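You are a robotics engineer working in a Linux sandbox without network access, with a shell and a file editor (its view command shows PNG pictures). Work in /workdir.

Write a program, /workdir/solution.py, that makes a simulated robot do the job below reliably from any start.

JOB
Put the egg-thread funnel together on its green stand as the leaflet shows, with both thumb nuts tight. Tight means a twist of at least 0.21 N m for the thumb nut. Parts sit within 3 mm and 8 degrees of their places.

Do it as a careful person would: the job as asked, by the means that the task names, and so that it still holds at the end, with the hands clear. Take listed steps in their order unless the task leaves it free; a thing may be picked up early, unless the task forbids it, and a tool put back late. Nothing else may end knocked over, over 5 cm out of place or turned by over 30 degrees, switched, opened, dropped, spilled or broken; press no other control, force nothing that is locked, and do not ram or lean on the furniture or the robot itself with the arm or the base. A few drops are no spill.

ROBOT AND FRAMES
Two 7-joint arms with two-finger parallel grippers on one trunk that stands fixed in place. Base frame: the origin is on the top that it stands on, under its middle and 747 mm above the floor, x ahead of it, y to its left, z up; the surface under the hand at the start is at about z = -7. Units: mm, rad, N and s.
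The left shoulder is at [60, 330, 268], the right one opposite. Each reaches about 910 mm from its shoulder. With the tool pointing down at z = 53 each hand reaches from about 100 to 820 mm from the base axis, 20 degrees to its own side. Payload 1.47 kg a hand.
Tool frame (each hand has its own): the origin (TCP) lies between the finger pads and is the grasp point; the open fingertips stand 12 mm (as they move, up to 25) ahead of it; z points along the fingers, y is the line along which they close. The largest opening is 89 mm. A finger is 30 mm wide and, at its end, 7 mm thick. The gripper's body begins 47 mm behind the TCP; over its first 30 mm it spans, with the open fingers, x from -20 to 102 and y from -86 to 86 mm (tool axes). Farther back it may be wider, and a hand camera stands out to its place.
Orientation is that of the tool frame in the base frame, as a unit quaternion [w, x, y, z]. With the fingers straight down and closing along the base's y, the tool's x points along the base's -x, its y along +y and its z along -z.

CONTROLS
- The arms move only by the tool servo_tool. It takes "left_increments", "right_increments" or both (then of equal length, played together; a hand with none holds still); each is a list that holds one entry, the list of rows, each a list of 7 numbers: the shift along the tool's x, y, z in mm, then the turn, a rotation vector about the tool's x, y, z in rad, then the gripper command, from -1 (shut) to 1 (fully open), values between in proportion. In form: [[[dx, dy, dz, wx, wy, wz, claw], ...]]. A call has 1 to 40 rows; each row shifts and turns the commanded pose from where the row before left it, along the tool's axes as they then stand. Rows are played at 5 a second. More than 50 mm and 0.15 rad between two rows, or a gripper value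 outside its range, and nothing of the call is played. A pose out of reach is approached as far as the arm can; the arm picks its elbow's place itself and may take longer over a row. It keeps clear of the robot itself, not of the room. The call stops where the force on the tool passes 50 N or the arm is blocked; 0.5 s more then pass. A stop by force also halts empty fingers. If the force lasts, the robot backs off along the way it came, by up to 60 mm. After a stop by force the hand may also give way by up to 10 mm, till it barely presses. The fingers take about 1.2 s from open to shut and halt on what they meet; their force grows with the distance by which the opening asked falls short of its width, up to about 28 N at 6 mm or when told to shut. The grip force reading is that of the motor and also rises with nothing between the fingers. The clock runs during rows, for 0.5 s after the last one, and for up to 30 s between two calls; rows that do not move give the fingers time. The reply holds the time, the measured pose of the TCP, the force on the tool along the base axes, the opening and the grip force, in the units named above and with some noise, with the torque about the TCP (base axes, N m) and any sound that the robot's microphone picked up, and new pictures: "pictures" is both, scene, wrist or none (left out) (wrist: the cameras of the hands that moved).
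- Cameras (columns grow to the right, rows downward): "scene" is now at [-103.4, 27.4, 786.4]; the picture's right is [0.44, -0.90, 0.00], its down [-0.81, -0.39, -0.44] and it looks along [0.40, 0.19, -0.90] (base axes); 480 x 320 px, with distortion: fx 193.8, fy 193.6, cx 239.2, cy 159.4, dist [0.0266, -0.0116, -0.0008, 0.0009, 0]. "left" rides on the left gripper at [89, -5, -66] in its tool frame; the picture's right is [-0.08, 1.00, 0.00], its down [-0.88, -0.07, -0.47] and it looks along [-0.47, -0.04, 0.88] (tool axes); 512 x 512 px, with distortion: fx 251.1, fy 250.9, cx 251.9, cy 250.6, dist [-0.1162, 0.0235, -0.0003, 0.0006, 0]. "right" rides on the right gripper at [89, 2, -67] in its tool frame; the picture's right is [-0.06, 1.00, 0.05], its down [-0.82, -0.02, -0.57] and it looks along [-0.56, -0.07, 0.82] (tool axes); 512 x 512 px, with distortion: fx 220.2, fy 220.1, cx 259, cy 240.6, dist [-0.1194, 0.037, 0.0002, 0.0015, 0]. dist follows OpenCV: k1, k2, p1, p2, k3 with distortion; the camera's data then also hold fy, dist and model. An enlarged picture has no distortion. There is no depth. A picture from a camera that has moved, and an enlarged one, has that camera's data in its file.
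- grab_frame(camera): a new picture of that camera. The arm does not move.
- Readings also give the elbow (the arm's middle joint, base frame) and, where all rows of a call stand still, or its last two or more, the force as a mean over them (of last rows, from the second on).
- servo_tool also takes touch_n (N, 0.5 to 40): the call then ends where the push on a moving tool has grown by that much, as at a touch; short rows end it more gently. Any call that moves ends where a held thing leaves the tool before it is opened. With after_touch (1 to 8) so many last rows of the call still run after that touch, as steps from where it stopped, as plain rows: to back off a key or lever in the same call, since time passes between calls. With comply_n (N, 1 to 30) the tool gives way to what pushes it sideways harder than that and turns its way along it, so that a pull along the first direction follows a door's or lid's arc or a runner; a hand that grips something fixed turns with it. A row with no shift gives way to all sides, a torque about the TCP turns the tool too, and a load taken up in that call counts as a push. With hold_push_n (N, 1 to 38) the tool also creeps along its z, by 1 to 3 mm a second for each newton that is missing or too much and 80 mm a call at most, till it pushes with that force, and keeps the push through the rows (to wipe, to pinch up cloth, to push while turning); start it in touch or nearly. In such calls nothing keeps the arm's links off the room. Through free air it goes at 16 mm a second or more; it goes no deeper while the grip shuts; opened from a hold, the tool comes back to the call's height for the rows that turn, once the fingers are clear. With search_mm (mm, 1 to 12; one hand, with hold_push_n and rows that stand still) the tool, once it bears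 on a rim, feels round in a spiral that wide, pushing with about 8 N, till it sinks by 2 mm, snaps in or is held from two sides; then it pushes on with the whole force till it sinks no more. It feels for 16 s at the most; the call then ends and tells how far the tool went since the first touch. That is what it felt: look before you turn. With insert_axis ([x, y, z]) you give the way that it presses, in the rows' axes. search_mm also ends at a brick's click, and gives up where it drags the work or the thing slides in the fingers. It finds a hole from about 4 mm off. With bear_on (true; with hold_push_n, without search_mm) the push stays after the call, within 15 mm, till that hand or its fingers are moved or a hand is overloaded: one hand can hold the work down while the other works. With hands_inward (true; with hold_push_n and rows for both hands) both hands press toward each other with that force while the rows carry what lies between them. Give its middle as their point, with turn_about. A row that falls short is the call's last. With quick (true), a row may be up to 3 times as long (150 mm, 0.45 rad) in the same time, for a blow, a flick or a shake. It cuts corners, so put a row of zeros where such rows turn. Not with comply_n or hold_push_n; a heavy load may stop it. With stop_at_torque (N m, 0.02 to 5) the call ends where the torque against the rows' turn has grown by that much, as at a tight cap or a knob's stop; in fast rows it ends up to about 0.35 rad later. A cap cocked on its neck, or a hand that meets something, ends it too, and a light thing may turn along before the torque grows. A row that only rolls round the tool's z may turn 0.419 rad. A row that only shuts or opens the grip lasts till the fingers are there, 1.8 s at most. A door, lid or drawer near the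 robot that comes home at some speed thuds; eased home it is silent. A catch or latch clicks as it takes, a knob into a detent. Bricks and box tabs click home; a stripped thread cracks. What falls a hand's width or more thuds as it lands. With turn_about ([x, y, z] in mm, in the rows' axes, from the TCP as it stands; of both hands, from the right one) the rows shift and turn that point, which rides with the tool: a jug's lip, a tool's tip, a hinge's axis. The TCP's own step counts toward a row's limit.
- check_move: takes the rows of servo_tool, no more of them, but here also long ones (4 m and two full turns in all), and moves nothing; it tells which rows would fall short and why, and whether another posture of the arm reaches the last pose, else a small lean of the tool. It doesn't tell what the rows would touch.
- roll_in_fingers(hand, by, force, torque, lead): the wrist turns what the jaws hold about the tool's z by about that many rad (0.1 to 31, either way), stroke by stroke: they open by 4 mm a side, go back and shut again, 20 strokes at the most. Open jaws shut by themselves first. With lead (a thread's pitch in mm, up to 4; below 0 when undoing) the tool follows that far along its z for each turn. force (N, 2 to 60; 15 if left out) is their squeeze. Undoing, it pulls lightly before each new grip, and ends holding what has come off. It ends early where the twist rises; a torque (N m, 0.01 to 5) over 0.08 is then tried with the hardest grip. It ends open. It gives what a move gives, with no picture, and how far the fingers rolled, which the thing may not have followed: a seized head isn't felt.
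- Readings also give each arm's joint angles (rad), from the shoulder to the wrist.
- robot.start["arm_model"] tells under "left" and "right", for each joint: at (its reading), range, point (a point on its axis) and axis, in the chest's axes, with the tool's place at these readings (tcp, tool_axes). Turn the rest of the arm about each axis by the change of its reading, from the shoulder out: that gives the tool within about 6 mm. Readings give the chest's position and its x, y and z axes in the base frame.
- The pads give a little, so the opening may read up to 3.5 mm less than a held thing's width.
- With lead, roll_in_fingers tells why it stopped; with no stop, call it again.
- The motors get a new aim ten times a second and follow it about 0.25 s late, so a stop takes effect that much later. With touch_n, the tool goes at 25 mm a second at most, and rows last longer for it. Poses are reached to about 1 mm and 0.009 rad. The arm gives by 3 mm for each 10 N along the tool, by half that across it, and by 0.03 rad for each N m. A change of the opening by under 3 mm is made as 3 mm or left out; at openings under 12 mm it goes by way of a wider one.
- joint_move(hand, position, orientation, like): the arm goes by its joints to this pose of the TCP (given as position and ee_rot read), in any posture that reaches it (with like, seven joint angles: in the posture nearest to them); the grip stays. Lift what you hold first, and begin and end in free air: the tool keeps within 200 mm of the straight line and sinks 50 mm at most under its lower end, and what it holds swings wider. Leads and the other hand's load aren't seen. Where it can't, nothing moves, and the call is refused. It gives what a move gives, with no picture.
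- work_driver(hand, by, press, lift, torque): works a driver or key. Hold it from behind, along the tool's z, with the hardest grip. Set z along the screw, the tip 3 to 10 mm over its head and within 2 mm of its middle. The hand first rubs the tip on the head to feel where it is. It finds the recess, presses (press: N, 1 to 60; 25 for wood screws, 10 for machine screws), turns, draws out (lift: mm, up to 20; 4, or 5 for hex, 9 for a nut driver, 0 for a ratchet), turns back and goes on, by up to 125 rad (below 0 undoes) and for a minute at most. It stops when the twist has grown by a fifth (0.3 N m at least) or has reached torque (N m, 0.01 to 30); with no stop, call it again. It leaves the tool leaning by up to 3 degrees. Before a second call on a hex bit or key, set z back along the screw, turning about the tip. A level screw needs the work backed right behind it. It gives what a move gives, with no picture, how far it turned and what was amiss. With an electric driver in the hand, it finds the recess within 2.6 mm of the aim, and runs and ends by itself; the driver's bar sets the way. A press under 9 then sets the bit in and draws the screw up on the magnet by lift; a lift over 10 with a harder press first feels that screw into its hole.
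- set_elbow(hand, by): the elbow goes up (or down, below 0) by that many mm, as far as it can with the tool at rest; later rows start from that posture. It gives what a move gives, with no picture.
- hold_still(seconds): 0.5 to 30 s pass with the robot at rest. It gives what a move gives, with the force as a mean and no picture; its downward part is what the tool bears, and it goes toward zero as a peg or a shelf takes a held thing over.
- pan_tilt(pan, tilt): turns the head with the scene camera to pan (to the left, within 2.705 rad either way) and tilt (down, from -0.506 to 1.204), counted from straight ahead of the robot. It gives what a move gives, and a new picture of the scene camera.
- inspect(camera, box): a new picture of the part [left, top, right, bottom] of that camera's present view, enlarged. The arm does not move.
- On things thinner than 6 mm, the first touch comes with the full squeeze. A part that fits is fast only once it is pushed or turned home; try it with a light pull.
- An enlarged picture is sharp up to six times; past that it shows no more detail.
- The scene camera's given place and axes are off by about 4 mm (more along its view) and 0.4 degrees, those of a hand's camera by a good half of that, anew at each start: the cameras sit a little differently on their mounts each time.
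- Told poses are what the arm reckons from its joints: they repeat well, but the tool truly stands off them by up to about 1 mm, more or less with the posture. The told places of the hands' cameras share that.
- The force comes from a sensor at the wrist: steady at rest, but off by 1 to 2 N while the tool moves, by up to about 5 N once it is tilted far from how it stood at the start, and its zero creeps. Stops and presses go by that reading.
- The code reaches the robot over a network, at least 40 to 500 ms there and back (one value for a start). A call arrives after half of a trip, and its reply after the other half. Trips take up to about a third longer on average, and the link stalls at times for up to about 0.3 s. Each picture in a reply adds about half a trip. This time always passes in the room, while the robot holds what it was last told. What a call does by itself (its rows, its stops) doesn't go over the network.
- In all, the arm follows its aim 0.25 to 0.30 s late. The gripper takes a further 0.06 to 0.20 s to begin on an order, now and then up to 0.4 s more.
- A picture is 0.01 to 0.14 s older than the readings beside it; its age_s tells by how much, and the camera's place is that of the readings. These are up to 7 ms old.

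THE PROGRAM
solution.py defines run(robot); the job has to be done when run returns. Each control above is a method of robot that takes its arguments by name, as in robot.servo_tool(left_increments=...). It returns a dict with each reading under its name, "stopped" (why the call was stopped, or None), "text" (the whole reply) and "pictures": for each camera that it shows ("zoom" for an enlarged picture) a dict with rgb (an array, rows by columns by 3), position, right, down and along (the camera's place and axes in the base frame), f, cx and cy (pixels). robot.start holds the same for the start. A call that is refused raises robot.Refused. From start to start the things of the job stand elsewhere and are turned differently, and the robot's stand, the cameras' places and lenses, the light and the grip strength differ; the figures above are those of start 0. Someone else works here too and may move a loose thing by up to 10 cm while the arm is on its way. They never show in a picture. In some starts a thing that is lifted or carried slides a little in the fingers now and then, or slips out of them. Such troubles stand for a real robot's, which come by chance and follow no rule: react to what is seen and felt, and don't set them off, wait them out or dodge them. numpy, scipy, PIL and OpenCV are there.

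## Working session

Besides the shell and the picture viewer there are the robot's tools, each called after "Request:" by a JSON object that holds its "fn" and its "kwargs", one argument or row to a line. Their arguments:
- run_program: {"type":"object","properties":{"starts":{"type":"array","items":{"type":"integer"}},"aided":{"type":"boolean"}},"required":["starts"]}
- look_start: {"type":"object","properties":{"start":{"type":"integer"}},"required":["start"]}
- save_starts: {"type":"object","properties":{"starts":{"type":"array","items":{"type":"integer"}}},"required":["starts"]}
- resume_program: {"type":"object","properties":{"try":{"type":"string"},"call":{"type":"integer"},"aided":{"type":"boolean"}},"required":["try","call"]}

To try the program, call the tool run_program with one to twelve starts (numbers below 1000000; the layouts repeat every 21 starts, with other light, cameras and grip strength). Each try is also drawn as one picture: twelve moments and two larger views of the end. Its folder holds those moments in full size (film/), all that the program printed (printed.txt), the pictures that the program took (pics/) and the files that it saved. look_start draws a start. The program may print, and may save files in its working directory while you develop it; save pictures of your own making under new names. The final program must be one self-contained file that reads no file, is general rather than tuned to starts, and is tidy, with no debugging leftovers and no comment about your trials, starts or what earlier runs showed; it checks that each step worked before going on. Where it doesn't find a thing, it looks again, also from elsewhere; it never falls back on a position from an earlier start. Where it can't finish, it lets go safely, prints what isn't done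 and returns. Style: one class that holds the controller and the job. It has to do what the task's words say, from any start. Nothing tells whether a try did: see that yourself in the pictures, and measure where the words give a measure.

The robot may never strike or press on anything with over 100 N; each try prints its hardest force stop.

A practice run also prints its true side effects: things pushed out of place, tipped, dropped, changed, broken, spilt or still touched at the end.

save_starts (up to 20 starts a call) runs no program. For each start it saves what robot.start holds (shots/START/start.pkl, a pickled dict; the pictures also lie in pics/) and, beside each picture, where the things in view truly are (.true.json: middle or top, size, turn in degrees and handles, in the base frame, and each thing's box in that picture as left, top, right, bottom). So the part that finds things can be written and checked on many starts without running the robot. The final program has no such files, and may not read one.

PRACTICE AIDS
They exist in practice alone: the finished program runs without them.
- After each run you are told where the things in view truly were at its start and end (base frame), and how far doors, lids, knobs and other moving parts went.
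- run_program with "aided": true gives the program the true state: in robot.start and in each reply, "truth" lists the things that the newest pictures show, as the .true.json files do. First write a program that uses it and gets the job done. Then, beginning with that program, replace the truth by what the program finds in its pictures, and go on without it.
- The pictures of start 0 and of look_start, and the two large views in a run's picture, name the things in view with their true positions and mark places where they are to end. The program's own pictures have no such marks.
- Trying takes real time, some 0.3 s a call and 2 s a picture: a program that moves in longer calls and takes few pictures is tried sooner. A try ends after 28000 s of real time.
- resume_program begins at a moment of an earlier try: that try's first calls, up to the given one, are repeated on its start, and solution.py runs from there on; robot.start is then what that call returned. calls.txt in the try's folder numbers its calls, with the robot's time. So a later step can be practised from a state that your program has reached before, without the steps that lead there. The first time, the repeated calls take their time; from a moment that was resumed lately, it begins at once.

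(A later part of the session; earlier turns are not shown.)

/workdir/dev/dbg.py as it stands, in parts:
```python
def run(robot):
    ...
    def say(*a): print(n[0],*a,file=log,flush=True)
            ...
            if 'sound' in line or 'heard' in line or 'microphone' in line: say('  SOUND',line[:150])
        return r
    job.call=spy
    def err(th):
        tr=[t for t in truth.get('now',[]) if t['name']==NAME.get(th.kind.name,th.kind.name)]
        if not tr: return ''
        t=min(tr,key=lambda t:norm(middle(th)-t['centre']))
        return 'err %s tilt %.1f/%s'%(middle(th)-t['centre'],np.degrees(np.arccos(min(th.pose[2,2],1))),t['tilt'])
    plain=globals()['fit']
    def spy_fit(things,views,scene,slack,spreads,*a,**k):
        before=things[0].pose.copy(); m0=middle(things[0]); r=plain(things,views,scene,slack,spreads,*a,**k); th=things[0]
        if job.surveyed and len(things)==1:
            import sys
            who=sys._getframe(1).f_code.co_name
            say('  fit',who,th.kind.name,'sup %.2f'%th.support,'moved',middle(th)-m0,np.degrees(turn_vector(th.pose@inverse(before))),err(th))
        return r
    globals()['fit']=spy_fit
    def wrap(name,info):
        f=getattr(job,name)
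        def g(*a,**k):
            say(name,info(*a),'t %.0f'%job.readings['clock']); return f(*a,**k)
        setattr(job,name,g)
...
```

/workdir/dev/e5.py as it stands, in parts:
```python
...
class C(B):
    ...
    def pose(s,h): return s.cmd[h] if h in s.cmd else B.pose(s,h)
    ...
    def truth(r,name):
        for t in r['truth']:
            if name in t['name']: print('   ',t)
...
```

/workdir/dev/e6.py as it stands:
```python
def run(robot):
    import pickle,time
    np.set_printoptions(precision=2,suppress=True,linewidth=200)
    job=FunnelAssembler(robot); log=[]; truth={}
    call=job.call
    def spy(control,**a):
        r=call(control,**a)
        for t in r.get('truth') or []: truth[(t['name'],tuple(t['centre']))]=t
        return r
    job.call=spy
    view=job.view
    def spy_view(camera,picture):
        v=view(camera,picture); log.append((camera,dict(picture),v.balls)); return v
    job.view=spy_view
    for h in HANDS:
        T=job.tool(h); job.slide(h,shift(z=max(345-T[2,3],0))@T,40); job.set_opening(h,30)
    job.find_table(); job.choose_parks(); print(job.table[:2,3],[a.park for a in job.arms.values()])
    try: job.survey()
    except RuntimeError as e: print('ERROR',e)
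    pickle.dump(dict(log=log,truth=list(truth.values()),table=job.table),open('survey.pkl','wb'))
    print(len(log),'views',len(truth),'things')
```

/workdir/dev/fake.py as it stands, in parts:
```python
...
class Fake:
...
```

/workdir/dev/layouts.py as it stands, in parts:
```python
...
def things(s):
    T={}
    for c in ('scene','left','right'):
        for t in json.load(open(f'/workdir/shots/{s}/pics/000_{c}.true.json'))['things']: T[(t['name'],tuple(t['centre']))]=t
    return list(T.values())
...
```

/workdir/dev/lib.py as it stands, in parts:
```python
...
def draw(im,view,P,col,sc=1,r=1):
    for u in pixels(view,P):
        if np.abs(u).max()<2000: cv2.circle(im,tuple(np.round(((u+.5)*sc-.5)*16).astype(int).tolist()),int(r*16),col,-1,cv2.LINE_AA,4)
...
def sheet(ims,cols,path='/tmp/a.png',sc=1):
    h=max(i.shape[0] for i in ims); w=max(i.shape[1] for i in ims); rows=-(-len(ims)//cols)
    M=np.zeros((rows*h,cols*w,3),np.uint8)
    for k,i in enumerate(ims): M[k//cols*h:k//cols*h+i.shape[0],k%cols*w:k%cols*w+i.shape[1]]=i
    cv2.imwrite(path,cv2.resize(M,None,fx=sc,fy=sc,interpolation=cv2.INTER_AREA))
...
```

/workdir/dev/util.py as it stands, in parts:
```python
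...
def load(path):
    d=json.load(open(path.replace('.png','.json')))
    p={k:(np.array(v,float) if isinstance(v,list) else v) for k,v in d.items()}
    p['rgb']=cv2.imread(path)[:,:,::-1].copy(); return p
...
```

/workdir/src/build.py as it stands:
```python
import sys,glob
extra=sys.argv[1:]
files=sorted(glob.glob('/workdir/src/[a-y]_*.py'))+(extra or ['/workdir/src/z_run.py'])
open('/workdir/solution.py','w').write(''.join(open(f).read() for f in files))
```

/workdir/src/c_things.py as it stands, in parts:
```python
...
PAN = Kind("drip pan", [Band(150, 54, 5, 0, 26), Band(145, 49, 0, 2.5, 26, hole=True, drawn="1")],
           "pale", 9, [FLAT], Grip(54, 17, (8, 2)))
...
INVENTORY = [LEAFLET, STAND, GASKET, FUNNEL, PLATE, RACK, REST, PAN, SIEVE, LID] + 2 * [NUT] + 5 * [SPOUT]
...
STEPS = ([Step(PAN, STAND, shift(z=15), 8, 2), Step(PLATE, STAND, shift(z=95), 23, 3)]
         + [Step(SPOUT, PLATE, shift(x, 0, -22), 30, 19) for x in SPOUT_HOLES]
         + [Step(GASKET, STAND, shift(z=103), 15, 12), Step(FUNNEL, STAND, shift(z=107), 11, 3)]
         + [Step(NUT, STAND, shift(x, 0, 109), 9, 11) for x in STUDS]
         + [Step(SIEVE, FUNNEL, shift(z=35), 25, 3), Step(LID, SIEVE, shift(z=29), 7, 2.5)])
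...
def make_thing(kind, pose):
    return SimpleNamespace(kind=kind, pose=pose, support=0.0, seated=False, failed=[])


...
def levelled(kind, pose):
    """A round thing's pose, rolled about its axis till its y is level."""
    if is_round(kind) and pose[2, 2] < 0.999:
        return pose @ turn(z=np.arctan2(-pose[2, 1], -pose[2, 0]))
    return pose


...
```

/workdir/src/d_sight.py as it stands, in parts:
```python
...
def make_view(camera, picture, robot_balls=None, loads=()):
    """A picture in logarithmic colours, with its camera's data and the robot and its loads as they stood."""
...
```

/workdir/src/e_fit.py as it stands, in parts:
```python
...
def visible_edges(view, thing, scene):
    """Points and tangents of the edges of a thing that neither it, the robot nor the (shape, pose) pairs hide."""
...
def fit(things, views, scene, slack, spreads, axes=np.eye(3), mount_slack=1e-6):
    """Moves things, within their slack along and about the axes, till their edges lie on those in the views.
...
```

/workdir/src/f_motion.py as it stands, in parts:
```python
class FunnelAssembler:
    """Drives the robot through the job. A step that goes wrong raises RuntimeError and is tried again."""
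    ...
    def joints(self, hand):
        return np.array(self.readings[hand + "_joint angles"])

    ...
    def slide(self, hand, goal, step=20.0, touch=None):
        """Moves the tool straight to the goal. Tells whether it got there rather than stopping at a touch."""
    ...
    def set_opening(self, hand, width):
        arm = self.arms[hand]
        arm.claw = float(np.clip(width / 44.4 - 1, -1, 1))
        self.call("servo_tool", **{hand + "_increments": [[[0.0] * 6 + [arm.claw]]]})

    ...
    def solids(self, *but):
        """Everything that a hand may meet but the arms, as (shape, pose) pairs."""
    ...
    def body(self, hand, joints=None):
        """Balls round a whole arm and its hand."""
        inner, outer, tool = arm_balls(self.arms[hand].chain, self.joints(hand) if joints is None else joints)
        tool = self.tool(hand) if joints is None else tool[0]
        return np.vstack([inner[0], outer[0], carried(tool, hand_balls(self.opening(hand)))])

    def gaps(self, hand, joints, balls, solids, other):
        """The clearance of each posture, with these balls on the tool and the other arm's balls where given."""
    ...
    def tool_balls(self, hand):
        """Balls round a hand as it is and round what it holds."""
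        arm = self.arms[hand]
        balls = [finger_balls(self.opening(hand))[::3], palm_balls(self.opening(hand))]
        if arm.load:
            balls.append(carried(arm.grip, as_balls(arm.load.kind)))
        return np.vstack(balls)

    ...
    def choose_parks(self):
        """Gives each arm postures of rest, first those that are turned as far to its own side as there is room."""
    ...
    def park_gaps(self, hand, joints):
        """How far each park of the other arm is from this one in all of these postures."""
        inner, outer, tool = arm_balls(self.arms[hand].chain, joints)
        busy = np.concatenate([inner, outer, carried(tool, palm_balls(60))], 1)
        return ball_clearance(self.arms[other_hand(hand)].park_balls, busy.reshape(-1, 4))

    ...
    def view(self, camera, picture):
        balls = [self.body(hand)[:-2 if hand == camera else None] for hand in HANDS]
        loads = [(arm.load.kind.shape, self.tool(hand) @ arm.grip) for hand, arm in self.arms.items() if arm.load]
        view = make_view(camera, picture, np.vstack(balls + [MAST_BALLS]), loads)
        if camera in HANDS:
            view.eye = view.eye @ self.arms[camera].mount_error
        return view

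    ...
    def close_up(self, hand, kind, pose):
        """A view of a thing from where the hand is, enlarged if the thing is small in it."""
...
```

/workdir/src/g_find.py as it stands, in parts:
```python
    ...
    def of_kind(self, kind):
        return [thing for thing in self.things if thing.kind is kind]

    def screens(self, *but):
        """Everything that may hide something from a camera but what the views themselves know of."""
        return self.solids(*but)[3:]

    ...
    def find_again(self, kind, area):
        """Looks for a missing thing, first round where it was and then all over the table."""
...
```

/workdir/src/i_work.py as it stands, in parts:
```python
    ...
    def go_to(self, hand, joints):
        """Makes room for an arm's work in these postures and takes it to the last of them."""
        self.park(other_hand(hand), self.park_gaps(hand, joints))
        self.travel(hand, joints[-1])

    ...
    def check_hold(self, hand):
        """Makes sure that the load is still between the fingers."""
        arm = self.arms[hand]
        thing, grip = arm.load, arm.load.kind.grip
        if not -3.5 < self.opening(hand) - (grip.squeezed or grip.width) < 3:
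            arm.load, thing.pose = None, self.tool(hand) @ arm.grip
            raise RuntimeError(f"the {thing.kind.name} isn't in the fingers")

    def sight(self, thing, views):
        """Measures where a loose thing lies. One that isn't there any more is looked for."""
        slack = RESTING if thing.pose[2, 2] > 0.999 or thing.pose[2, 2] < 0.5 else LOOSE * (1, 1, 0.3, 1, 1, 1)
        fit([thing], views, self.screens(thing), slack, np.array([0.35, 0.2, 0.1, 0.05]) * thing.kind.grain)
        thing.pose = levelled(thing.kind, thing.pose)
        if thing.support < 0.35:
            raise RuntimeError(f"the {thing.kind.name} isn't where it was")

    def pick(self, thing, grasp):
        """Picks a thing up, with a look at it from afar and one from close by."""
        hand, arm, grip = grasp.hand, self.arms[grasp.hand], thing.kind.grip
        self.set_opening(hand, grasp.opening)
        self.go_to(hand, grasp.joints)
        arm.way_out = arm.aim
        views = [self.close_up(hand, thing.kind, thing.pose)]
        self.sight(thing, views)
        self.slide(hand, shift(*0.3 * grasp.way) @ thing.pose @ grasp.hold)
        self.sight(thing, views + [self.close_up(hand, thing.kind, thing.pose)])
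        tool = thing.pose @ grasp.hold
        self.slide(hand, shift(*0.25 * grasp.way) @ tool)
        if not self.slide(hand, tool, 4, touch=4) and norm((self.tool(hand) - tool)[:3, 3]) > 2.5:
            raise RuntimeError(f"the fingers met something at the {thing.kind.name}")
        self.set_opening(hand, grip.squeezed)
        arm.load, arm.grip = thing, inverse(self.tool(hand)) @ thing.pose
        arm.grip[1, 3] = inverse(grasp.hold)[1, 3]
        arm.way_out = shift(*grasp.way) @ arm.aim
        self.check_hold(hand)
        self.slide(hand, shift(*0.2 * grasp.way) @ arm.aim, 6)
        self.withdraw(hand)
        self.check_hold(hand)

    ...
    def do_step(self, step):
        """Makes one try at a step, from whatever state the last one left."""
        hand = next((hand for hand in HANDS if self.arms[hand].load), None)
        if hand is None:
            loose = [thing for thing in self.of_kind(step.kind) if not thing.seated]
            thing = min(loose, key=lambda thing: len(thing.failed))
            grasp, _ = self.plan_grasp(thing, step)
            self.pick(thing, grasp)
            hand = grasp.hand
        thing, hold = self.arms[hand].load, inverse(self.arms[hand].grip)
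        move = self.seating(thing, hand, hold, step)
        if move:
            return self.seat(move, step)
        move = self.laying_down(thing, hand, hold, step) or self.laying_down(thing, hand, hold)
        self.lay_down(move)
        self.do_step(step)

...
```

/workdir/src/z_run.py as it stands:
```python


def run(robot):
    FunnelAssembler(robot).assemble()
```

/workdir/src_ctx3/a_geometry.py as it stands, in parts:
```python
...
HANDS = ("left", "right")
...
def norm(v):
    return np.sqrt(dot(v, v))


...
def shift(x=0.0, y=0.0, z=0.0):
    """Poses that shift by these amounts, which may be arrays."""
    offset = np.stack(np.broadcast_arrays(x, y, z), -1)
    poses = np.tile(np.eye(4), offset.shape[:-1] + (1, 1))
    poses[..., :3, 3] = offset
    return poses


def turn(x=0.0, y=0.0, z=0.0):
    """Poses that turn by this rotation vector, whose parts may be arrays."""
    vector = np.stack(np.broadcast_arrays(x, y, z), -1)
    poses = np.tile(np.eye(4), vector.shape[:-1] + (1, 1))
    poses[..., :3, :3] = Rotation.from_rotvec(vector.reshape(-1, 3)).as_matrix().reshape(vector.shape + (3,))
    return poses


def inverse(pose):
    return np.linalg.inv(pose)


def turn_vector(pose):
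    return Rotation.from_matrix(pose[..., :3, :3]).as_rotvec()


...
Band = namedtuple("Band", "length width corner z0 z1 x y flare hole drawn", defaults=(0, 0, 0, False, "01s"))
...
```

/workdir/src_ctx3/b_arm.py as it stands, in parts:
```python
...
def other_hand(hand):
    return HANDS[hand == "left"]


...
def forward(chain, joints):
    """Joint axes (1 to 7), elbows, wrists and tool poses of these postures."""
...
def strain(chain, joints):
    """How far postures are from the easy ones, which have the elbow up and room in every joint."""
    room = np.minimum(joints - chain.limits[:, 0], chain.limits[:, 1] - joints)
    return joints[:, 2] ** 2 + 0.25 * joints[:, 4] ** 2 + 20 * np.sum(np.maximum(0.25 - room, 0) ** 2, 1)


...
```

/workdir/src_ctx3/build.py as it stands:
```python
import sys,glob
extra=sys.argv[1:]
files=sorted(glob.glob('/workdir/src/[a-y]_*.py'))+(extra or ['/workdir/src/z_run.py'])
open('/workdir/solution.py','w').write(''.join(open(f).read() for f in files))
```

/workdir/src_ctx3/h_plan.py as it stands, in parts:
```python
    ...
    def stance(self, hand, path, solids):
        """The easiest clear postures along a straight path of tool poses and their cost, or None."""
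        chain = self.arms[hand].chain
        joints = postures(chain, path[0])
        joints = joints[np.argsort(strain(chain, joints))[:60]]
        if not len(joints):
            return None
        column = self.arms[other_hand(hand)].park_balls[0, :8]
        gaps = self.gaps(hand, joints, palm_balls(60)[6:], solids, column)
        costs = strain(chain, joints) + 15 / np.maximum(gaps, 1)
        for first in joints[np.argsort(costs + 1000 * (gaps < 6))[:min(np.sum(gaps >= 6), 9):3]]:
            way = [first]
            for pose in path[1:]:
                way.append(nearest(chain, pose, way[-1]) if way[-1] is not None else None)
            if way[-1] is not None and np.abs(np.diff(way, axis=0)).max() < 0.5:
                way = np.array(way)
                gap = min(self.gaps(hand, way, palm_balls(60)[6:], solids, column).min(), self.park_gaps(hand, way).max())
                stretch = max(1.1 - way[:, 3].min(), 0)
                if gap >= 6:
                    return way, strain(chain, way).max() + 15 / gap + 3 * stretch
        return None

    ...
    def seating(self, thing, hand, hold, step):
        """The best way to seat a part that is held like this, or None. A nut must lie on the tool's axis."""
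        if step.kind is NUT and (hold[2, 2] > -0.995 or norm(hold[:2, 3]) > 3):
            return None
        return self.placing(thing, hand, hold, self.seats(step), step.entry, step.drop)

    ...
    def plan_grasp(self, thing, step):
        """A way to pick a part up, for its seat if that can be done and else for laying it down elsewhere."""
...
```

```bash
cd /workdir; df -h /workdir | tail -1; du -sh runs; ls runs/014_start2/pics | tail -8
python - <<'EOF'
def sub(f,a,b,n=1):
    s=open(f).read(); assert s.count(a)>=1,(f,a); open(f,'w').write(s.replace(a,b) if n==0 else s.replace(a,b,n))
sub('dev/dbg.py','''    plain=globals()['fit']''','''    view=job.view
    def spy_view(camera,picture):
        v=view(camera,picture); v.file='%03d_%s'%(n[0],camera if 'dist' in picture else 'zoom'); v.truth=truth.get('now'); return v
    job.view=spy_view
    def plain_shape(sh): return [tuple(b) for b in sh]
    def state():
        idx=lambda t:next(i for i,o in enumerate(job.things) if o is t)
        return dict(things=[(t.kind.name,t.pose.copy(),t.seated,list(t.failed)) for t in job.things],table=job.table.copy(),readings={k:v for k,v in job.readings.items() if k not in('pictures','truth')},
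          arms={h:dict(aim=a.aim,claw=a.claw,grip=a.grip,load=idx(a.load) if a.load else None,mount_error=a.mount_error,way_out=a.way_out) for h,a in job.arms.items()},truth=truth.get('now'))
    states={}
    plain=globals()['fit']''')
sub('dev/dbg.py','''            say('  fit',''','''            fits.append(dict(n=n[0],who=who,name=th.kind.name,shape=plain_shape(th.kind.shape),before=before,after=th.pose.copy(),support=th.support,scene=[(plain_shape(sh),P) for sh,P in scene],slack=slack,spreads=spreads,rest=a,
                views=[dict({k:x for k,x in vars(v).items() if k not in('tone','hue','free','loads')},loads=[(plain_shape(sh),P) for sh,P in v.loads]) for v in views]))
            say('  fit',''')
sub('dev/dbg.py','''            say(name,info(*a),'t %.0f'%job.readings['clock']); return f(*a,**k)''','''            say(name,info(*a),'t %.0f'%job.readings['clock']); states[(n[0],name)]=state()
            try: return f(*a,**k)
            except RuntimeError as e: say('  ERROR',name,e); states[(n[0],'error')]=state(); raise''')
sub('dev/dbg.py','''    print('calls\'''','''    pickle.dump(dict(states=states,fits=fits),open('dbg.pkl','wb'))
    print('calls\'''')
sub('dev/dbg.py','''    wrap('let_go\'''','''    wrap('do_step',lambda s:s.kind.name)
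    wrap('let_go\'''')
# judge by the newest view
sub('src/i_work.py','''        fit([thing], views, self.screens(thing), slack, np.array([0.35, 0.2, 0.1, 0.05]) * thing.kind.grain)
        thing.pose = levelled(thing.kind, thing.pose)
        if thing.support < 0.35:
            raise RuntimeError(f"the {thing.kind.name} isn't where it was")
''','''        before = thing.pose
        fit([thing], views, self.screens(thing), slack, np.array([0.35, 0.2, 0.1, 0.05]) * thing.kind.grain)
        thing.pose = levelled(thing.kind, thing.pose)
        if thing.support < 0.35:
            thing.pose, thing.lost = before, True
            raise RuntimeError(f"the {thing.kind.name} isn't where it was")
''')
sub('src/i_work.py','''        views = [self.close_up(hand, thing.kind, thing.pose)]
        self.sight(thing, views)
        self.slide(hand, shift(*0.3 * grasp.way) @ thing.pose @ grasp.hold)
        self.sight(thing, views + [self.close_up(hand, thing.kind, thing.pose)])
        tool = thing.pose @ grasp.hold
        self.slide(hand, shift(*0.25 * grasp.way) @ tool)
''','''        self.sight(thing, [self.close_up(hand, thing.kind, thing.pose)])
        self.slide(hand, shift(*0.3 * grasp.way) @ thing.pose @ grasp.hold)
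        self.sight(thing, [self.close_up(hand, thing.kind, thing.pose)])
        tool = thing.pose @ grasp.hold
        self.slide(hand, shift(*0.25 * grasp.way) @ tool)
''')
sub('src/i_work.py','''            arm.load, thing.pose = None, self.tool(hand) @ arm.grip
''','''            arm.load, thing.pose, thing.lost = None, self.tool(hand) @ arm.grip, True
''')
sub('src/i_work.py','''        hand = next((hand for hand in HANDS if self.arms[hand].load), None)
''','''        lost = [thing for thing in self.things if thing.lost]
        self.things = [thing for thing in self.things if not thing.lost]
        for thing in lost:
            self.find_again(thing.kind, thing.pose)
        hand = next((hand for hand in HANDS if self.arms[hand].load), None)
''')
sub('src/c_things.py','seated=False,','seated=False, lost=False,')
sub('src/h_plan.py','''                stretch = max(1.1 - way[:, 3].min(), 0)
                if gap >= 6:
                    return way, strain(chain, way).max() + 15 / gap + 3 * stretch
''','''                stretch = 3 * max(1.1 - way[:, 3].min(), 0) + max(norm(path[0, :2, 3] - chain.shoulder[:2]) - 420, 0) / 100
                if gap >= 6:
                    return way, strain(chain, way).max() + 15 / gap + stretch
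''')
EOF
cat > dev/replay.py <<'EOF'
exec(open('/workdir/dev/fake.py').read())
from PIL import Image
K={k.name:k for k in INVENTORY}
def load_run(run): return pickle.load(open(f'/workdir/runs/{run}/dbg.pkl','rb'))
def job_at(run,key):
    D=load_run(run); S=D['states'][key]; s=int(run.split('start')[1].split('_')[0])%21
    f=Fake(s if s<20 else 0); f.st.update(S['readings']); job=FunnelAssembler(f); job.readings.update(S['readings']); job.table=S['table']; job.surveyed=True; job.choose_parks()
    for n,P,seated,failed in S['things']:
        t=make_thing(K[n],P); t.seated=seated; t.failed=failed; job.things.append(t)
    for h,a in S['arms'].items():
        vars(job.arms[h]).update(a); job.arms[h].load=None if a['load'] is None else job.things[a['load']]
    job.truth=S['truth']; return job
def bands(sh): return [Band(*b) for b in sh]
def get_view(run,m):
    v=SimpleNamespace(**m); v.loads=[(bands(sh),P) for sh,P in m['loads']]
    v.rgb=np.asarray(Image.open(f'/workdir/runs/{run}/pics/{m["file"]}.png').convert('RGB'))
    v.tone=make_view(v.camera,dict(rgb=v.rgb,position=[0,0,0],right=[1,0,0],down=[0,1,0],along=[0,0,1],f=1,cx=0,cy=0)).tone; v.hue=v.free=None; return v
def get_fit(run,F):
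    return K[F['name']]._replace(shape=bands(F['shape'])),[get_view(run,m) for m in F['views']],[(bands(sh),P) for sh,P in F['scene']]
def overlay(v,kind,pose,scene,col=(0,255,255),im=None,gain=1.3):
    im=np.clip(v.rgb[:,:,::-1]*gain,0,255).astype(np.uint8) if im is None else im
    im=np.ascontiguousarray(im); draw(im,v,visible_edges(v,make_thing(kind,pose),scene)[0],col,r=0.9); return im
EOF
cat > dev/showfit.py <<'EOF'
exec(open('/workdir/dev/replay.py').read())
# usage: showfit.py run:n[:who] ...
ims=[]
for a in sys.argv[1:]:
    run,n,*who=a.split(':')
    for F in load_run(run)['fits']:
        if F['n']==int(n) and (not who or F['who']==who[0]):
            k,vs,sc=get_fit(run,F)
            for v in vs:
                im=overlay(v,k,F['after'],sc); cv2.putText(im,'%s %s %s %.2f'%(run[:3]+run[9:],n,F['who'],F['support']),(4,16),0,0.5,(255,255,255),1); ims.append(im)
sheet(ims,min(len(ims),3 if len(ims)<7 else 4),sc=1 if len(ims)<7 else 0.75)
EOF
python src/build.py dev/dbg.py
```

```text
/dev/vda        252G  2.2G   80G   3% /
629M	runs
065_right.json
065_right.png
067_right.json
067_right.png
074_right.json
074_right.png
078_right.json
078_right.png
```

Request:
{"fn": "run_program", "kwargs": {
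  "starts": [1,2,5,9],
  "aided": true
}}

```text
start 1: the program ran to its end; ended at 129 s after 64 calls; force stops 0; side effects: fios pan is still touched; picture: runs/015_start1/film.png
truly, at the start (base frame, mm): drip pan middle [277.0, -186.0, 9.0], turned -91.0 degrees; spout plate middle [207.0, 446.0, 18.0], turned 91.0 degrees; gasket middle [318.0, 419.0, 16.0], turned 98.0 degrees; copper funnel middle [473.0, 347.0, 26.0], turned -82.0 degrees; brass spout middle [376.0, 142.0, 1.0], turned -24.0 degrees; brass spout middle [448.0, -43.0, 1.0], turned 125.0 degrees; brass spout middle [421.0, 135.0, 1.0], turned -20.0 degrees; brass spout middle [438.0, -293.0, 1.0], turned -135.0 degrees; brass spout middle [171.0, -200.0, 21.0], turned 96.0 degrees; yolk sieve middle [351.0, -98.0, 14.0], turned -89.0 degrees; funnel lid middle [348.0, -252.0, 12.0], turned -103.0 degrees; thumb nut middle [252.0, -298.0, 6.0], turned -120.0 degrees; thumb nut middle [180.0, -331.0, 6.0], turned -28.0 degrees; funnel stand middle [266.0, 102.0, 55.0], turned -98.0 degrees; leaflet middle [614.0, -40.0, 128.0], turned -103.0 degrees; plate rest middle [271.0, 426.0, 5.0], turned -96.0 degrees
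truly, at the end (base frame, mm): drip pan middle [276.0, -186.0, 90.0], turned -91.0 degrees; spout plate middle [207.0, 446.0, 18.0], turned 91.0 degrees; gasket middle [318.0, 419.0, 16.0], turned 98.0 degrees; copper funnel middle [473.0, 347.0, 26.0], turned -82.0 degrees; brass spout middle [376.0, 142.0, 1.0], turned -24.0 degrees; brass spout middle [448.0, -43.0, 1.0], turned 125.0 degrees; brass spout middle [421.0, 135.0, 1.0], turned -20.0 degrees; brass spout middle [438.0, -293.0, 1.0], turned -135.0 degrees; brass spout middle [171.0, -200.0, 21.0], turned 96.0 degrees; yolk sieve middle [351.0, -98.0, 14.0], turned -89.0 degrees; funnel lid middle [348.0, -252.0, 12.0], turned -103.0 degrees; thumb nut middle [252.0, -298.0, 6.0], turned -120.0 degrees; thumb nut middle [180.0, -331.0, 6.0], turned -28.0 degrees; spout rack middle [141.0, -180.0, 14.0], turned -94.0 degrees; funnel stand middle [266.0, 102.0, 55.0], turned -98.0 degrees; leaflet middle [614.0, -40.0, 128.0], turned -103.0 degrees
no free way for the right arm
no free way for the right arm
no free way for the right arm
calls 64 clock 129.3

start 2: the program ran to its end; ended at 128 s after 60 calls; force stops 0; side effects: fios pan is still touched; picture: runs/015_start2/film.png
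truly, at the start (base frame, mm): drip pan middle [423.0, 29.0, 10.0], turned 101.0 degrees; spout plate middle [237.0, 509.0, 19.0], turned 64.0 degrees; gasket middle [339.0, 480.0, 17.0], turned 78.0 degrees; copper funnel middle [487.0, 457.0, 27.0], turned -64.0 degrees; brass spout middle [514.0, 261.0, 2.0], turned 1.0 degrees; brass spout middle [403.0, 152.0, 2.0], turned -170.0 degrees; brass spout middle [186.0, -246.0, 2.0], turned 169.0 degrees; brass spout middle [115.0, -174.0, 2.0], turned 85.0 degrees; brass spout middle [482.0, -64.0, 2.0], turned 119.0 degrees; yolk sieve middle [448.0, -221.0, 15.0], turned -142.0 degrees; funnel lid middle [346.0, -45.0, 13.0], turned 79.0 degrees; thumb nut middle [221.0, -259.0, 7.0], turned -122.0 degrees; thumb nut middle [142.0, 92.0, 7.0], turned 168.0 degrees; funnel stand middle [304.0, 198.0, 56.0], turned -96.0 degrees; spout rack middle [213.0, -107.0, 15.0], turned -45.0 degrees; plate rest middle [300.0, 489.0, 6.0], turned -105.0 degrees
truly, at the end (base frame, mm): drip pan middle [423.0, 29.0, 91.0], turned 101.0 degrees; gasket middle [339.0, 480.0, 17.0], turned 78.0 degrees; copper funnel middle [487.0, 457.0, 27.0], turned -64.0 degrees; brass spout middle [514.0, 261.0, 2.0], turned 1.0 degrees; brass spout middle [403.0, 152.0, 2.0], turned -170.0 degrees; brass spout middle [186.0, -246.0, 2.0], turned 169.0 degrees; brass spout middle [115.0, -174.0, 2.0], turned 85.0 degrees; brass spout middle [482.0, -64.0, 2.0], turned 119.0 degrees; yolk sieve middle [448.0, -221.0, 15.0], turned -142.0 degrees; funnel lid middle [346.0, -45.0, 13.0], turned 79.0 degrees; thumb nut middle [221.0, -259.0, 7.0], turned -122.0 degrees; thumb nut middle [142.0, 92.0, 7.0], turned 168.0 degrees; leaflet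 middle [649.0, 56.0, 130.0], turned -95.0 degrees; funnel stand middle [304.0, 198.0, 56.0], turned -96.0 degrees; spout rack middle [213.0, -107.0, 15.0], turned -45.0 degrees
no free way for the left arm
no free way for the left arm
no free way for the left arm
calls 60 clock 128.4

start 5: the program ran to its end; ended at 151 s after 63 calls; force stops 0; side effects: fios pan is still touched; picture: runs/015_start5/film.png
truly, at the start (base frame, mm): drip pan middle [352.0, -204.0, 4.0], turned 78.0 degrees; gasket middle [215.0, 526.0, 11.0], turned 91.0 degrees; copper funnel middle [409.0, 485.0, 21.0], turned -78.0 degrees; brass spout middle [376.0, 251.0, -3.0], turned 117.0 degrees; brass spout middle [527.0, -64.0, -3.0], turned -47.0 degrees; brass spout middle [138.0, 133.0, -3.0], turned -54.0 degrees; brass spout middle [375.0, 209.0, -3.0], turned 89.0 degrees; brass spout middle [536.0, 22.0, -3.0], turned -142.0 degrees; yolk sieve middle [405.0, 30.0, 9.0], turned -66.0 degrees; funnel lid middle [334.0, -5.0, 7.0], turned 105.0 degrees; thumb nut middle [127.0, -38.0, 1.0], turned -134.0 degrees; thumb nut middle [419.0, 161.0, 1.0], turned -73.0 degrees; leaflet middle [630.0, 312.0, 124.0], turned -83.0 degrees; spout rack middle [248.0, -38.0, 9.0], turned -86.0 degrees; funnel stand middle [263.0, 229.0, 50.0], turned -86.0 degrees; plate rest middle [173.0, 524.0, 0.0], turned -84.0 degrees
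truly, at the end (base frame, mm): drip pan middle [353.0, -204.0, 85.0], turned 78.0 degrees; spout plate middle [110.0, 529.0, 13.0], turned 82.0 degrees; gasket middle [215.0, 526.0, 11.0], turned 91.0 degrees; copper funnel middle [409.0, 485.0, 21.0], turned -78.0 degrees; brass spout middle [527.0, -64.0, -3.0], turned -47.0 degrees; brass spout middle [138.0, 133.0, -3.0], turned -54.0 degrees; brass spout middle [536.0, 22.0, -3.0], turned -142.0 degrees; yolk sieve middle [405.0, 30.0, 9.0], turned -66.0 degrees; funnel lid middle [334.0, -5.0, 7.0], turned 105.0 degrees; thumb nut middle [127.0, -38.0, 1.0], turned -134.0 degrees; spout rack middle [248.0, -38.0, 9.0], turned -86.0 degrees
no free way for the left arm
no free way for the left arm
no free way for the left arm
calls 63 clock 150.7

start 9: the program ran to its end; ended at 135 s after 73 calls; force stops 0; side effects: none; picture: runs/015_start9/film.png
truly, at the start (base frame, mm): drip pan middle [228.0, -340.0, 8.0], turned 100.0 degrees; spout plate middle [207.0, 518.0, 17.0], turned 66.0 degrees; gasket middle [302.0, 498.0, 15.0], turned 81.0 degrees; copper funnel middle [451.0, 388.0, 25.0], turned 71.0 degrees; brass spout middle [163.0, 171.0, 1.0], turned -36.0 degrees; brass spout middle [452.0, -185.0, 1.0], turned -108.0 degrees; brass spout middle [113.0, -92.0, 1.0], turned -27.0 degrees; brass spout middle [418.0, -234.0, 1.0], turned -7.0 degrees; brass spout middle [342.0, -157.0, 1.0], turned -70.0 degrees; yolk sieve middle [400.0, -53.0, 13.0], turned -54.0 degrees; funnel lid middle [444.0, 162.0, 11.0], turned 115.0 degrees; thumb nut middle [95.0, -189.0, 5.0], turned -25.0 degrees; thumb nut middle [508.0, -97.0, 5.0], turned -11.0 degrees; leaflet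 middle [667.0, 162.0, 128.0], turned -100.0 degrees; funnel stand middle [298.0, 203.0, 54.0], turned -94.0 degrees; spout rack middle [258.0, -90.0, 13.0], turned -87.0 degrees
truly, at the end (base frame, mm): drip pan middle [228.0, -340.0, 8.0], turned 100.0 degrees; spout plate middle [207.0, 518.0, 17.0], turned 66.0 degrees; gasket middle [302.0, 498.0, 15.0], turned 81.0 degrees; copper funnel middle [451.0, 388.0, 25.0], turned 71.0 degrees; brass spout middle [163.0, 171.0, 1.0], turned -36.0 degrees; brass spout middle [452.0, -185.0, 1.0], turned -108.0 degrees; brass spout middle [113.0, -92.0, 1.0], turned -27.0 degrees; brass spout middle [418.0, -234.0, 1.0], turned -7.0 degrees; brass spout middle [342.0, -157.0, 1.0], turned -70.0 degrees; yolk sieve middle [400.0, -53.0, 13.0], turned -54.0 degrees; funnel lid middle [444.0, 162.0, 11.0], turned 115.0 degrees; thumb nut middle [95.0, -189.0, 5.0], turned -25.0 degrees; thumb nut middle [508.0, -97.0, 5.0], turned -11.0 degrees; spout rack middle [258.0, -90.0, 13.0], turned -87.0 degrees
the right hand fell short
the right hand fell short
the right hand fell short
calls 73 clock 135.0
```

```bash
cd /workdir; export OMP_NUM_THREADS=1 OPENBLAS_NUM_THREADS=1; tail -12 runs/015_start9/log.txt | cut -c1-200; ls runs/015_start1/pics | grep png | tr '\n' ' '; grep -n "grab_frame\|inspect\|pan_tilt" runs/015_start1/calls.txt | cut -d: -f2 | awk '{printf "%s ",$1}'
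cat > /tmp/t.py <<'EOF'
exec(open('/workdir/dev/replay.py').read())
for run in ('015_start1','015_start2'):
    D=load_run(run); key=[k for k in D['states'] if k[1]=='seat'][0]; job=job_at(run,key)
    h=[h for h in HANDS if job.arms[h].load][0]; th=job.arms[h].load
    m=job.seating(th,h,inverse(job.arms[h].grip),STEPS[0]); print(h,m.joints[-1],job.joints(h),job.joints(other_hand(h)), job.park_gaps(h,m.joints))
    room=job.tool_balls(h),job.solids(),job.body(other_hand(h))
    print(job.gaps(h,np.array([job.joints(h),m.joints[-1]]),*room))
    print(job.tool(h)[:3,3],forward(job.arms[h].chain,m.joints[-1])[3][0][:3,3])
    print([F['views'][0]['file'] for F in D['fits']])
EOF
python /tmp/t.py
```

```text
57 do_step drip pan t 120
57 pick drip pan [ 227.9 -339.8    8.6] right p17 c4.9 t 120
60   fit sight drip pan sup 0.84 moved [ 0.2 -0.1 -0.1] [0. 0. 0.] err [0.1 0.1 0.5] tilt 0.0/0
62   fit sight drip pan sup 0.80 moved [-0.3 -0.1 -0. ] [-0. -0.  0.] err [-0.2 -0.   0.5] tilt 0.0/0
64   ERROR pick the right hand fell short
64   ERROR do_step the right hand fell short
65 do_step drip pan t 127
65 pick drip pan [ 227.8 -340.     8.5] right p17 c4.9 t 127
68   fit sight drip pan sup 0.85 moved [ 0.3 -0.2 -0.1] [ 0.  0. -0.] err [ 0.1 -0.2  0.4] tilt 0.0/0
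70   fit sight drip pan sup 0.81 moved [-0.1  0.5  0. ] [-0. -0. -0.] err [-0.   0.3  0.4] tilt 0.0/0
72   ERROR pick the right hand fell short
72   ERROR do_step the right hand fell short
000_left.png 000_right.png 000_scene.png 006_scene.png 007_scene.png 016_left.png 018_left.png 020_left.png 023_left.png 025_left.png 028_left.png 030_left.png 034_left.png 041_right.png 043_right.png 046_right.png 049_right.png 052_right.png 055_right.png 058_right.png 060_right.png 071_right.png 073_right.png 5 6 13 15 17 19 21 23 25 28 33 35 37 40 42 45 47 49 57 59 right [ 1.13  0.13 -0.    2.46  0.34  0.27 -0.61] [ 0.26 -0.69  0.18  3.03  0.58  0.76 -1.56] [-1.54 -0.85 -0.03  2.15 -0.02  1.84  0.03] [132.97 121.56 148.9  121.44 140.86 122.27 136.8  189.13 131.58 137.12 200.74 141.79 200.74 137.12 150.35 141.79 162.06 136.8  200.74 150.35 176.04 141.79 162.06 185.59 150.35 176.04 171.82 162.06
 185.59 176.04 139.   185.59 182.33 173.91 200.74]
[50.29 21.48]
[ 276.5 -190.7  108.3] [264.82  97.16  80.5 ]
['057_right', '059_right']
left [ 0.36 -0.43 -0.03  2.96  0.51  0.61 -1.76] [ 0.28  0.07  0.36  2.41  0.39  0.47 -1.07] [-1.54 -0.85 -0.03  2.15 -0.02  1.84  0.04] [326.96 318.02 321.91 404.43 320.55 318.18 401.42 404.16 324.42 320.18 430.26 394.76 395.65 338.39 333.38 446.69 414.84 393.78 389.61 356.32 452.7  401.17 398.58 381.91 376.9  452.7  389.98 377.45
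 380.29 452.7  381.91 376.9  387.4  377.45 380.29 397.14 376.9  387.4  384.98 380.29 397.14 387.4  344.45 397.14 341.13]
[60.   21.45]
[422.8  33.  109.8] [304.86 202.99  81.23]
['053_left', '055_left']
```

```bash
cd /workdir; export OMP_NUM_THREADS=1 OPENBLAS_NUM_THREADS=1
cat > /tmp/t.py <<'EOF'
exec(open('/workdir/dev/replay.py').read())
run='015_start9'; D=load_run(run)
for key in [k for k in D['states'] if k[1]=='error'][:1]:
    job=job_at(run,key); h='right'; print(job.tool(h),job.joints(h),job.arms[h].chain.limits.T,job.readings['text'][-600:])
    th=job.of_kind(PAN)[0]; g,_=job.plan_grasp(th,STEPS[0]); print(th.pose@g.hold,g.joints)
EOF
python /tmp/t.py
```

```text
[[  -0.17    0.98   -0.05  228.6 ]
 [   0.94    0.18    0.29 -344.4 ]
 [   0.3     0.     -0.96   46.6 ]
 [   0.      0.      0.      1.  ]] [-0.44 -0.64  0.13  3.16  0.47  0.82 -2.45] [[-3.05 -2.02 -3.05 -0.05 -3.05 -1.66 -3.05]
 [ 3.05  2.06  3.05  3.16  3.05  3.11  3.05]] ght_ee_rot: [-0.114, 0.634, 0.758, 0.097]
right_ft_force: [-0.2, 0.2, 0.1]
right_wrist_torque: [-0.04, 0.01, -0.03]
right_grip_width: 69.4
right_finger_force: 0.0
right_joint angles: [-0.436, -0.635, 0.131, 3.163, 0.471, 0.82, -2.447]
right_elbow: [-57.0, -267.9, 535.1]
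right hand out of reach, approached as far as the arm can: row 1 (row 1: the arm would meet the robot's body; short by 3.0 mm and 0.0 rad)
right joints allow a turn about the tool's z of: [0.0, -0.698]
chest position: [0.2, -0.1, 267.9]
chest axes: [[1.0, 0.0, 0.0], [0.0, 1.0, 0.0], [0.0, 0.0, 1.0]]
head pan, tilt: [0.599, 1.1]
[[  -0.17    0.98   -0.05  228.65]
 [   0.94    0.18    0.29 -343.89]
 [   0.3    -0.     -0.96   26.02]
 [   0.      0.      0.      1.  ]] [[-0.62 -0.51  0.42  3.15  0.74  0.75 -2.62]
 [-0.6  -0.69  0.35  3.14  0.62  0.92 -2.54]
 [-0.56 -0.82  0.24  3.12  0.49  1.06 -2.45]
 [-0.56 -0.92  0.19  3.08  0.43  1.19 -2.41]]
```

View /workdir/runs/015_start9/film.png

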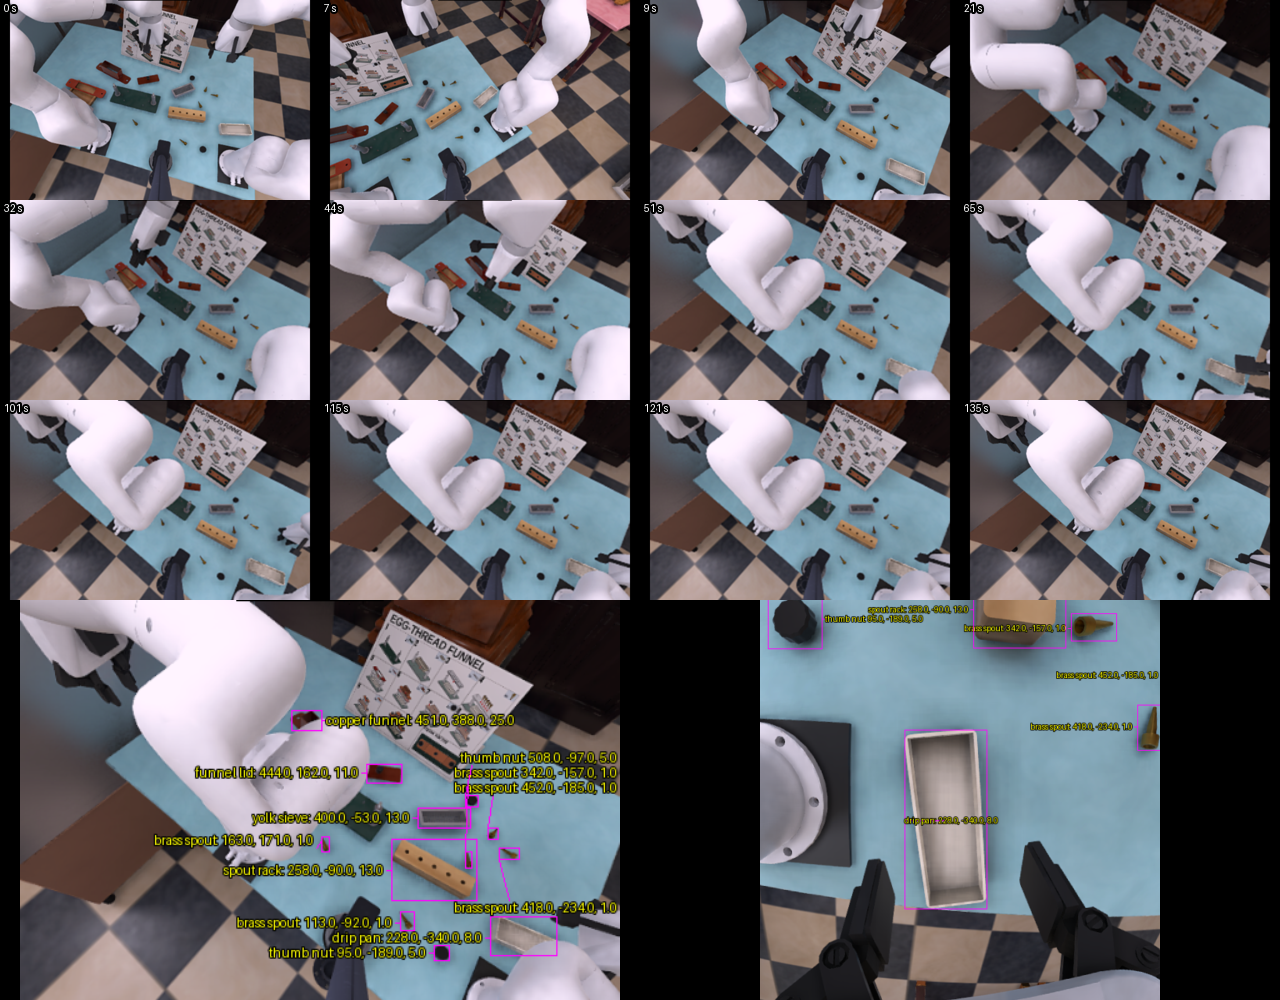

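```bash
cd /workdir; cat > dev/e7.py <<'EOF'


def run(robot):
    import time
    np.set_printoptions(precision=2,suppress=True,linewidth=200)
    job=FunnelAssembler(robot)
    for h in HANDS:
        T=job.tool(h); job.slide(h,shift(z=max(345-T[2,3],0))@T,40); job.set_opening(h,70)
    job.table=shift(330,100,-4); job.choose_parks(); job.surveyed=True
    def chk(h,T):
        c=inverse(job.arms[h].aim)@T; t0=time.time()
        r=robot.check_move(**{h+'_increments':[[[*c[:3,3].tolist(),*turn_vector(c).tolist(),job.arms[h].claw]]]})
        print(h,T[:3,3],'%.1f'%(time.time()-t0),{k:v for k,v in r.items() if k!='text'},r['text'][:400])
    for h in ('left','right'):
        T=shift(228,-340,26)@turn(z=-1.4)@turn(y=np.pi)@turn(y=0.3)
        w=job.stance(h,shift(z=np.linspace(30,110,4))@T,job.solids()); job.go_to(h,w[0]); print(job.joints(h))
        chk(h,T); chk(h,shift(z=15)@T); chk(h,shift(x=15)@T); chk(h,shift(x=30)@T); chk(h,shift(-60,0,0)@T)
EOF
python src/build.py dev/e7.py
```

```text
(no output)
```

Request:
{"fn": "run_program", "kwargs": {
  "starts": [9],
  "aided": true
}}

```text
start 9: the program crashed; ended at 5 s after 4 calls; force stops 0; side effects: none; picture: runs/016_start9/film.png
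truly, at the start (base frame, mm): drip pan middle [228.0, -340.0, 8.0], turned 100.0 degrees; spout plate middle [207.0, 518.0, 17.0], turned 66.0 degrees; gasket middle [302.0, 498.0, 15.0], turned 81.0 degrees; copper funnel middle [451.0, 388.0, 25.0], turned 71.0 degrees; brass spout middle [163.0, 171.0, 1.0], turned -36.0 degrees; brass spout middle [452.0, -185.0, 1.0], turned -108.0 degrees; brass spout middle [113.0, -92.0, 1.0], turned -27.0 degrees; brass spout middle [418.0, -234.0, 1.0], turned -7.0 degrees; brass spout middle [342.0, -157.0, 1.0], turned -70.0 degrees; yolk sieve middle [400.0, -53.0, 13.0], turned -54.0 degrees; funnel lid middle [444.0, 162.0, 11.0], turned 115.0 degrees; thumb nut middle [95.0, -189.0, 5.0], turned -25.0 degrees; thumb nut middle [508.0, -97.0, 5.0], turned -11.0 degrees; leaflet middle [667.0, 162.0, 128.0], turned -100.0 degrees; funnel stand middle [298.0, 203.0, 54.0], turned -94.0 degrees; spout rack middle [258.0, -90.0, 13.0], turned -87.0 degrees
truly, at the end (base frame, mm): drip pan middle [228.0, -340.0, 8.0], turned 100.0 degrees; spout plate middle [207.0, 518.0, 17.0], turned 66.0 degrees; gasket middle [302.0, 498.0, 15.0], turned 81.0 degrees; copper funnel middle [451.0, 388.0, 25.0], turned 71.0 degrees; brass spout middle [163.0, 171.0, 1.0], turned -36.0 degrees; brass spout middle [452.0, -185.0, 1.0], turned -108.0 degrees; brass spout middle [113.0, -92.0, 1.0], turned -27.0 degrees; brass spout middle [418.0, -234.0, 1.0], turned -7.0 degrees; brass spout middle [342.0, -157.0, 1.0], turned -70.0 degrees; yolk sieve middle [400.0, -53.0, 13.0], turned -54.0 degrees; funnel lid middle [444.0, 162.0, 11.0], turned 115.0 degrees; thumb nut middle [95.0, -189.0, 5.0], turned -25.0 degrees; thumb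 nut middle [508.0, -97.0, 5.0], turned -11.0 degrees; leaflet middle [667.0, 162.0, 128.0], turned -100.0 degrees; funnel stand middle [298.0, 203.0, 54.0], turned -94.0 degrees; spout rack middle [258.0, -90.0, 13.0], turned -87.0 degrees
Traceback (most recent call last):
  File "solution.py", line 1399, in run
    w=job.stance(h,shift(z=np.linspace(30,110,4))@T,job.solids()); job.go_to(h,w[0]); print(job.joints(h))
                                                                               ~^^^
TypeError: 'NoneType' object is not subscriptable
```

```bash
cd /workdir; python - <<'EOF'
s=open('dev/e7.py').read()
s=s.replace("""        T=shift(228,-340,26)@turn(z=-1.4)@turn(y=np.pi)@turn(y=0.3)
        w=job.stance(h,shift(z=np.linspace(30,110,4))@T,job.solids()); job.go_to(h,w[0]); print(job.joints(h))
""","""      for yaw in (-1.4,1.74):
        T=shift(228,-340,26)@turn(z=yaw)@turn(y=np.pi)@turn(y=0.3)
        w=job.stance(h,shift(z=np.linspace(30,110,4))@T,job.solids())
        if w is None: print(h,yaw,'none'); continue
        job.go_to(h,w[0]); print(yaw,job.joints(h))
""").replace("; chk(h,shift(x=15)@T); chk(h,shift(x=30)@T)","")
open('dev/e7.py','w').write(s)
EOF
python src/build.py dev/e7.py
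```

```text
(no output)
```

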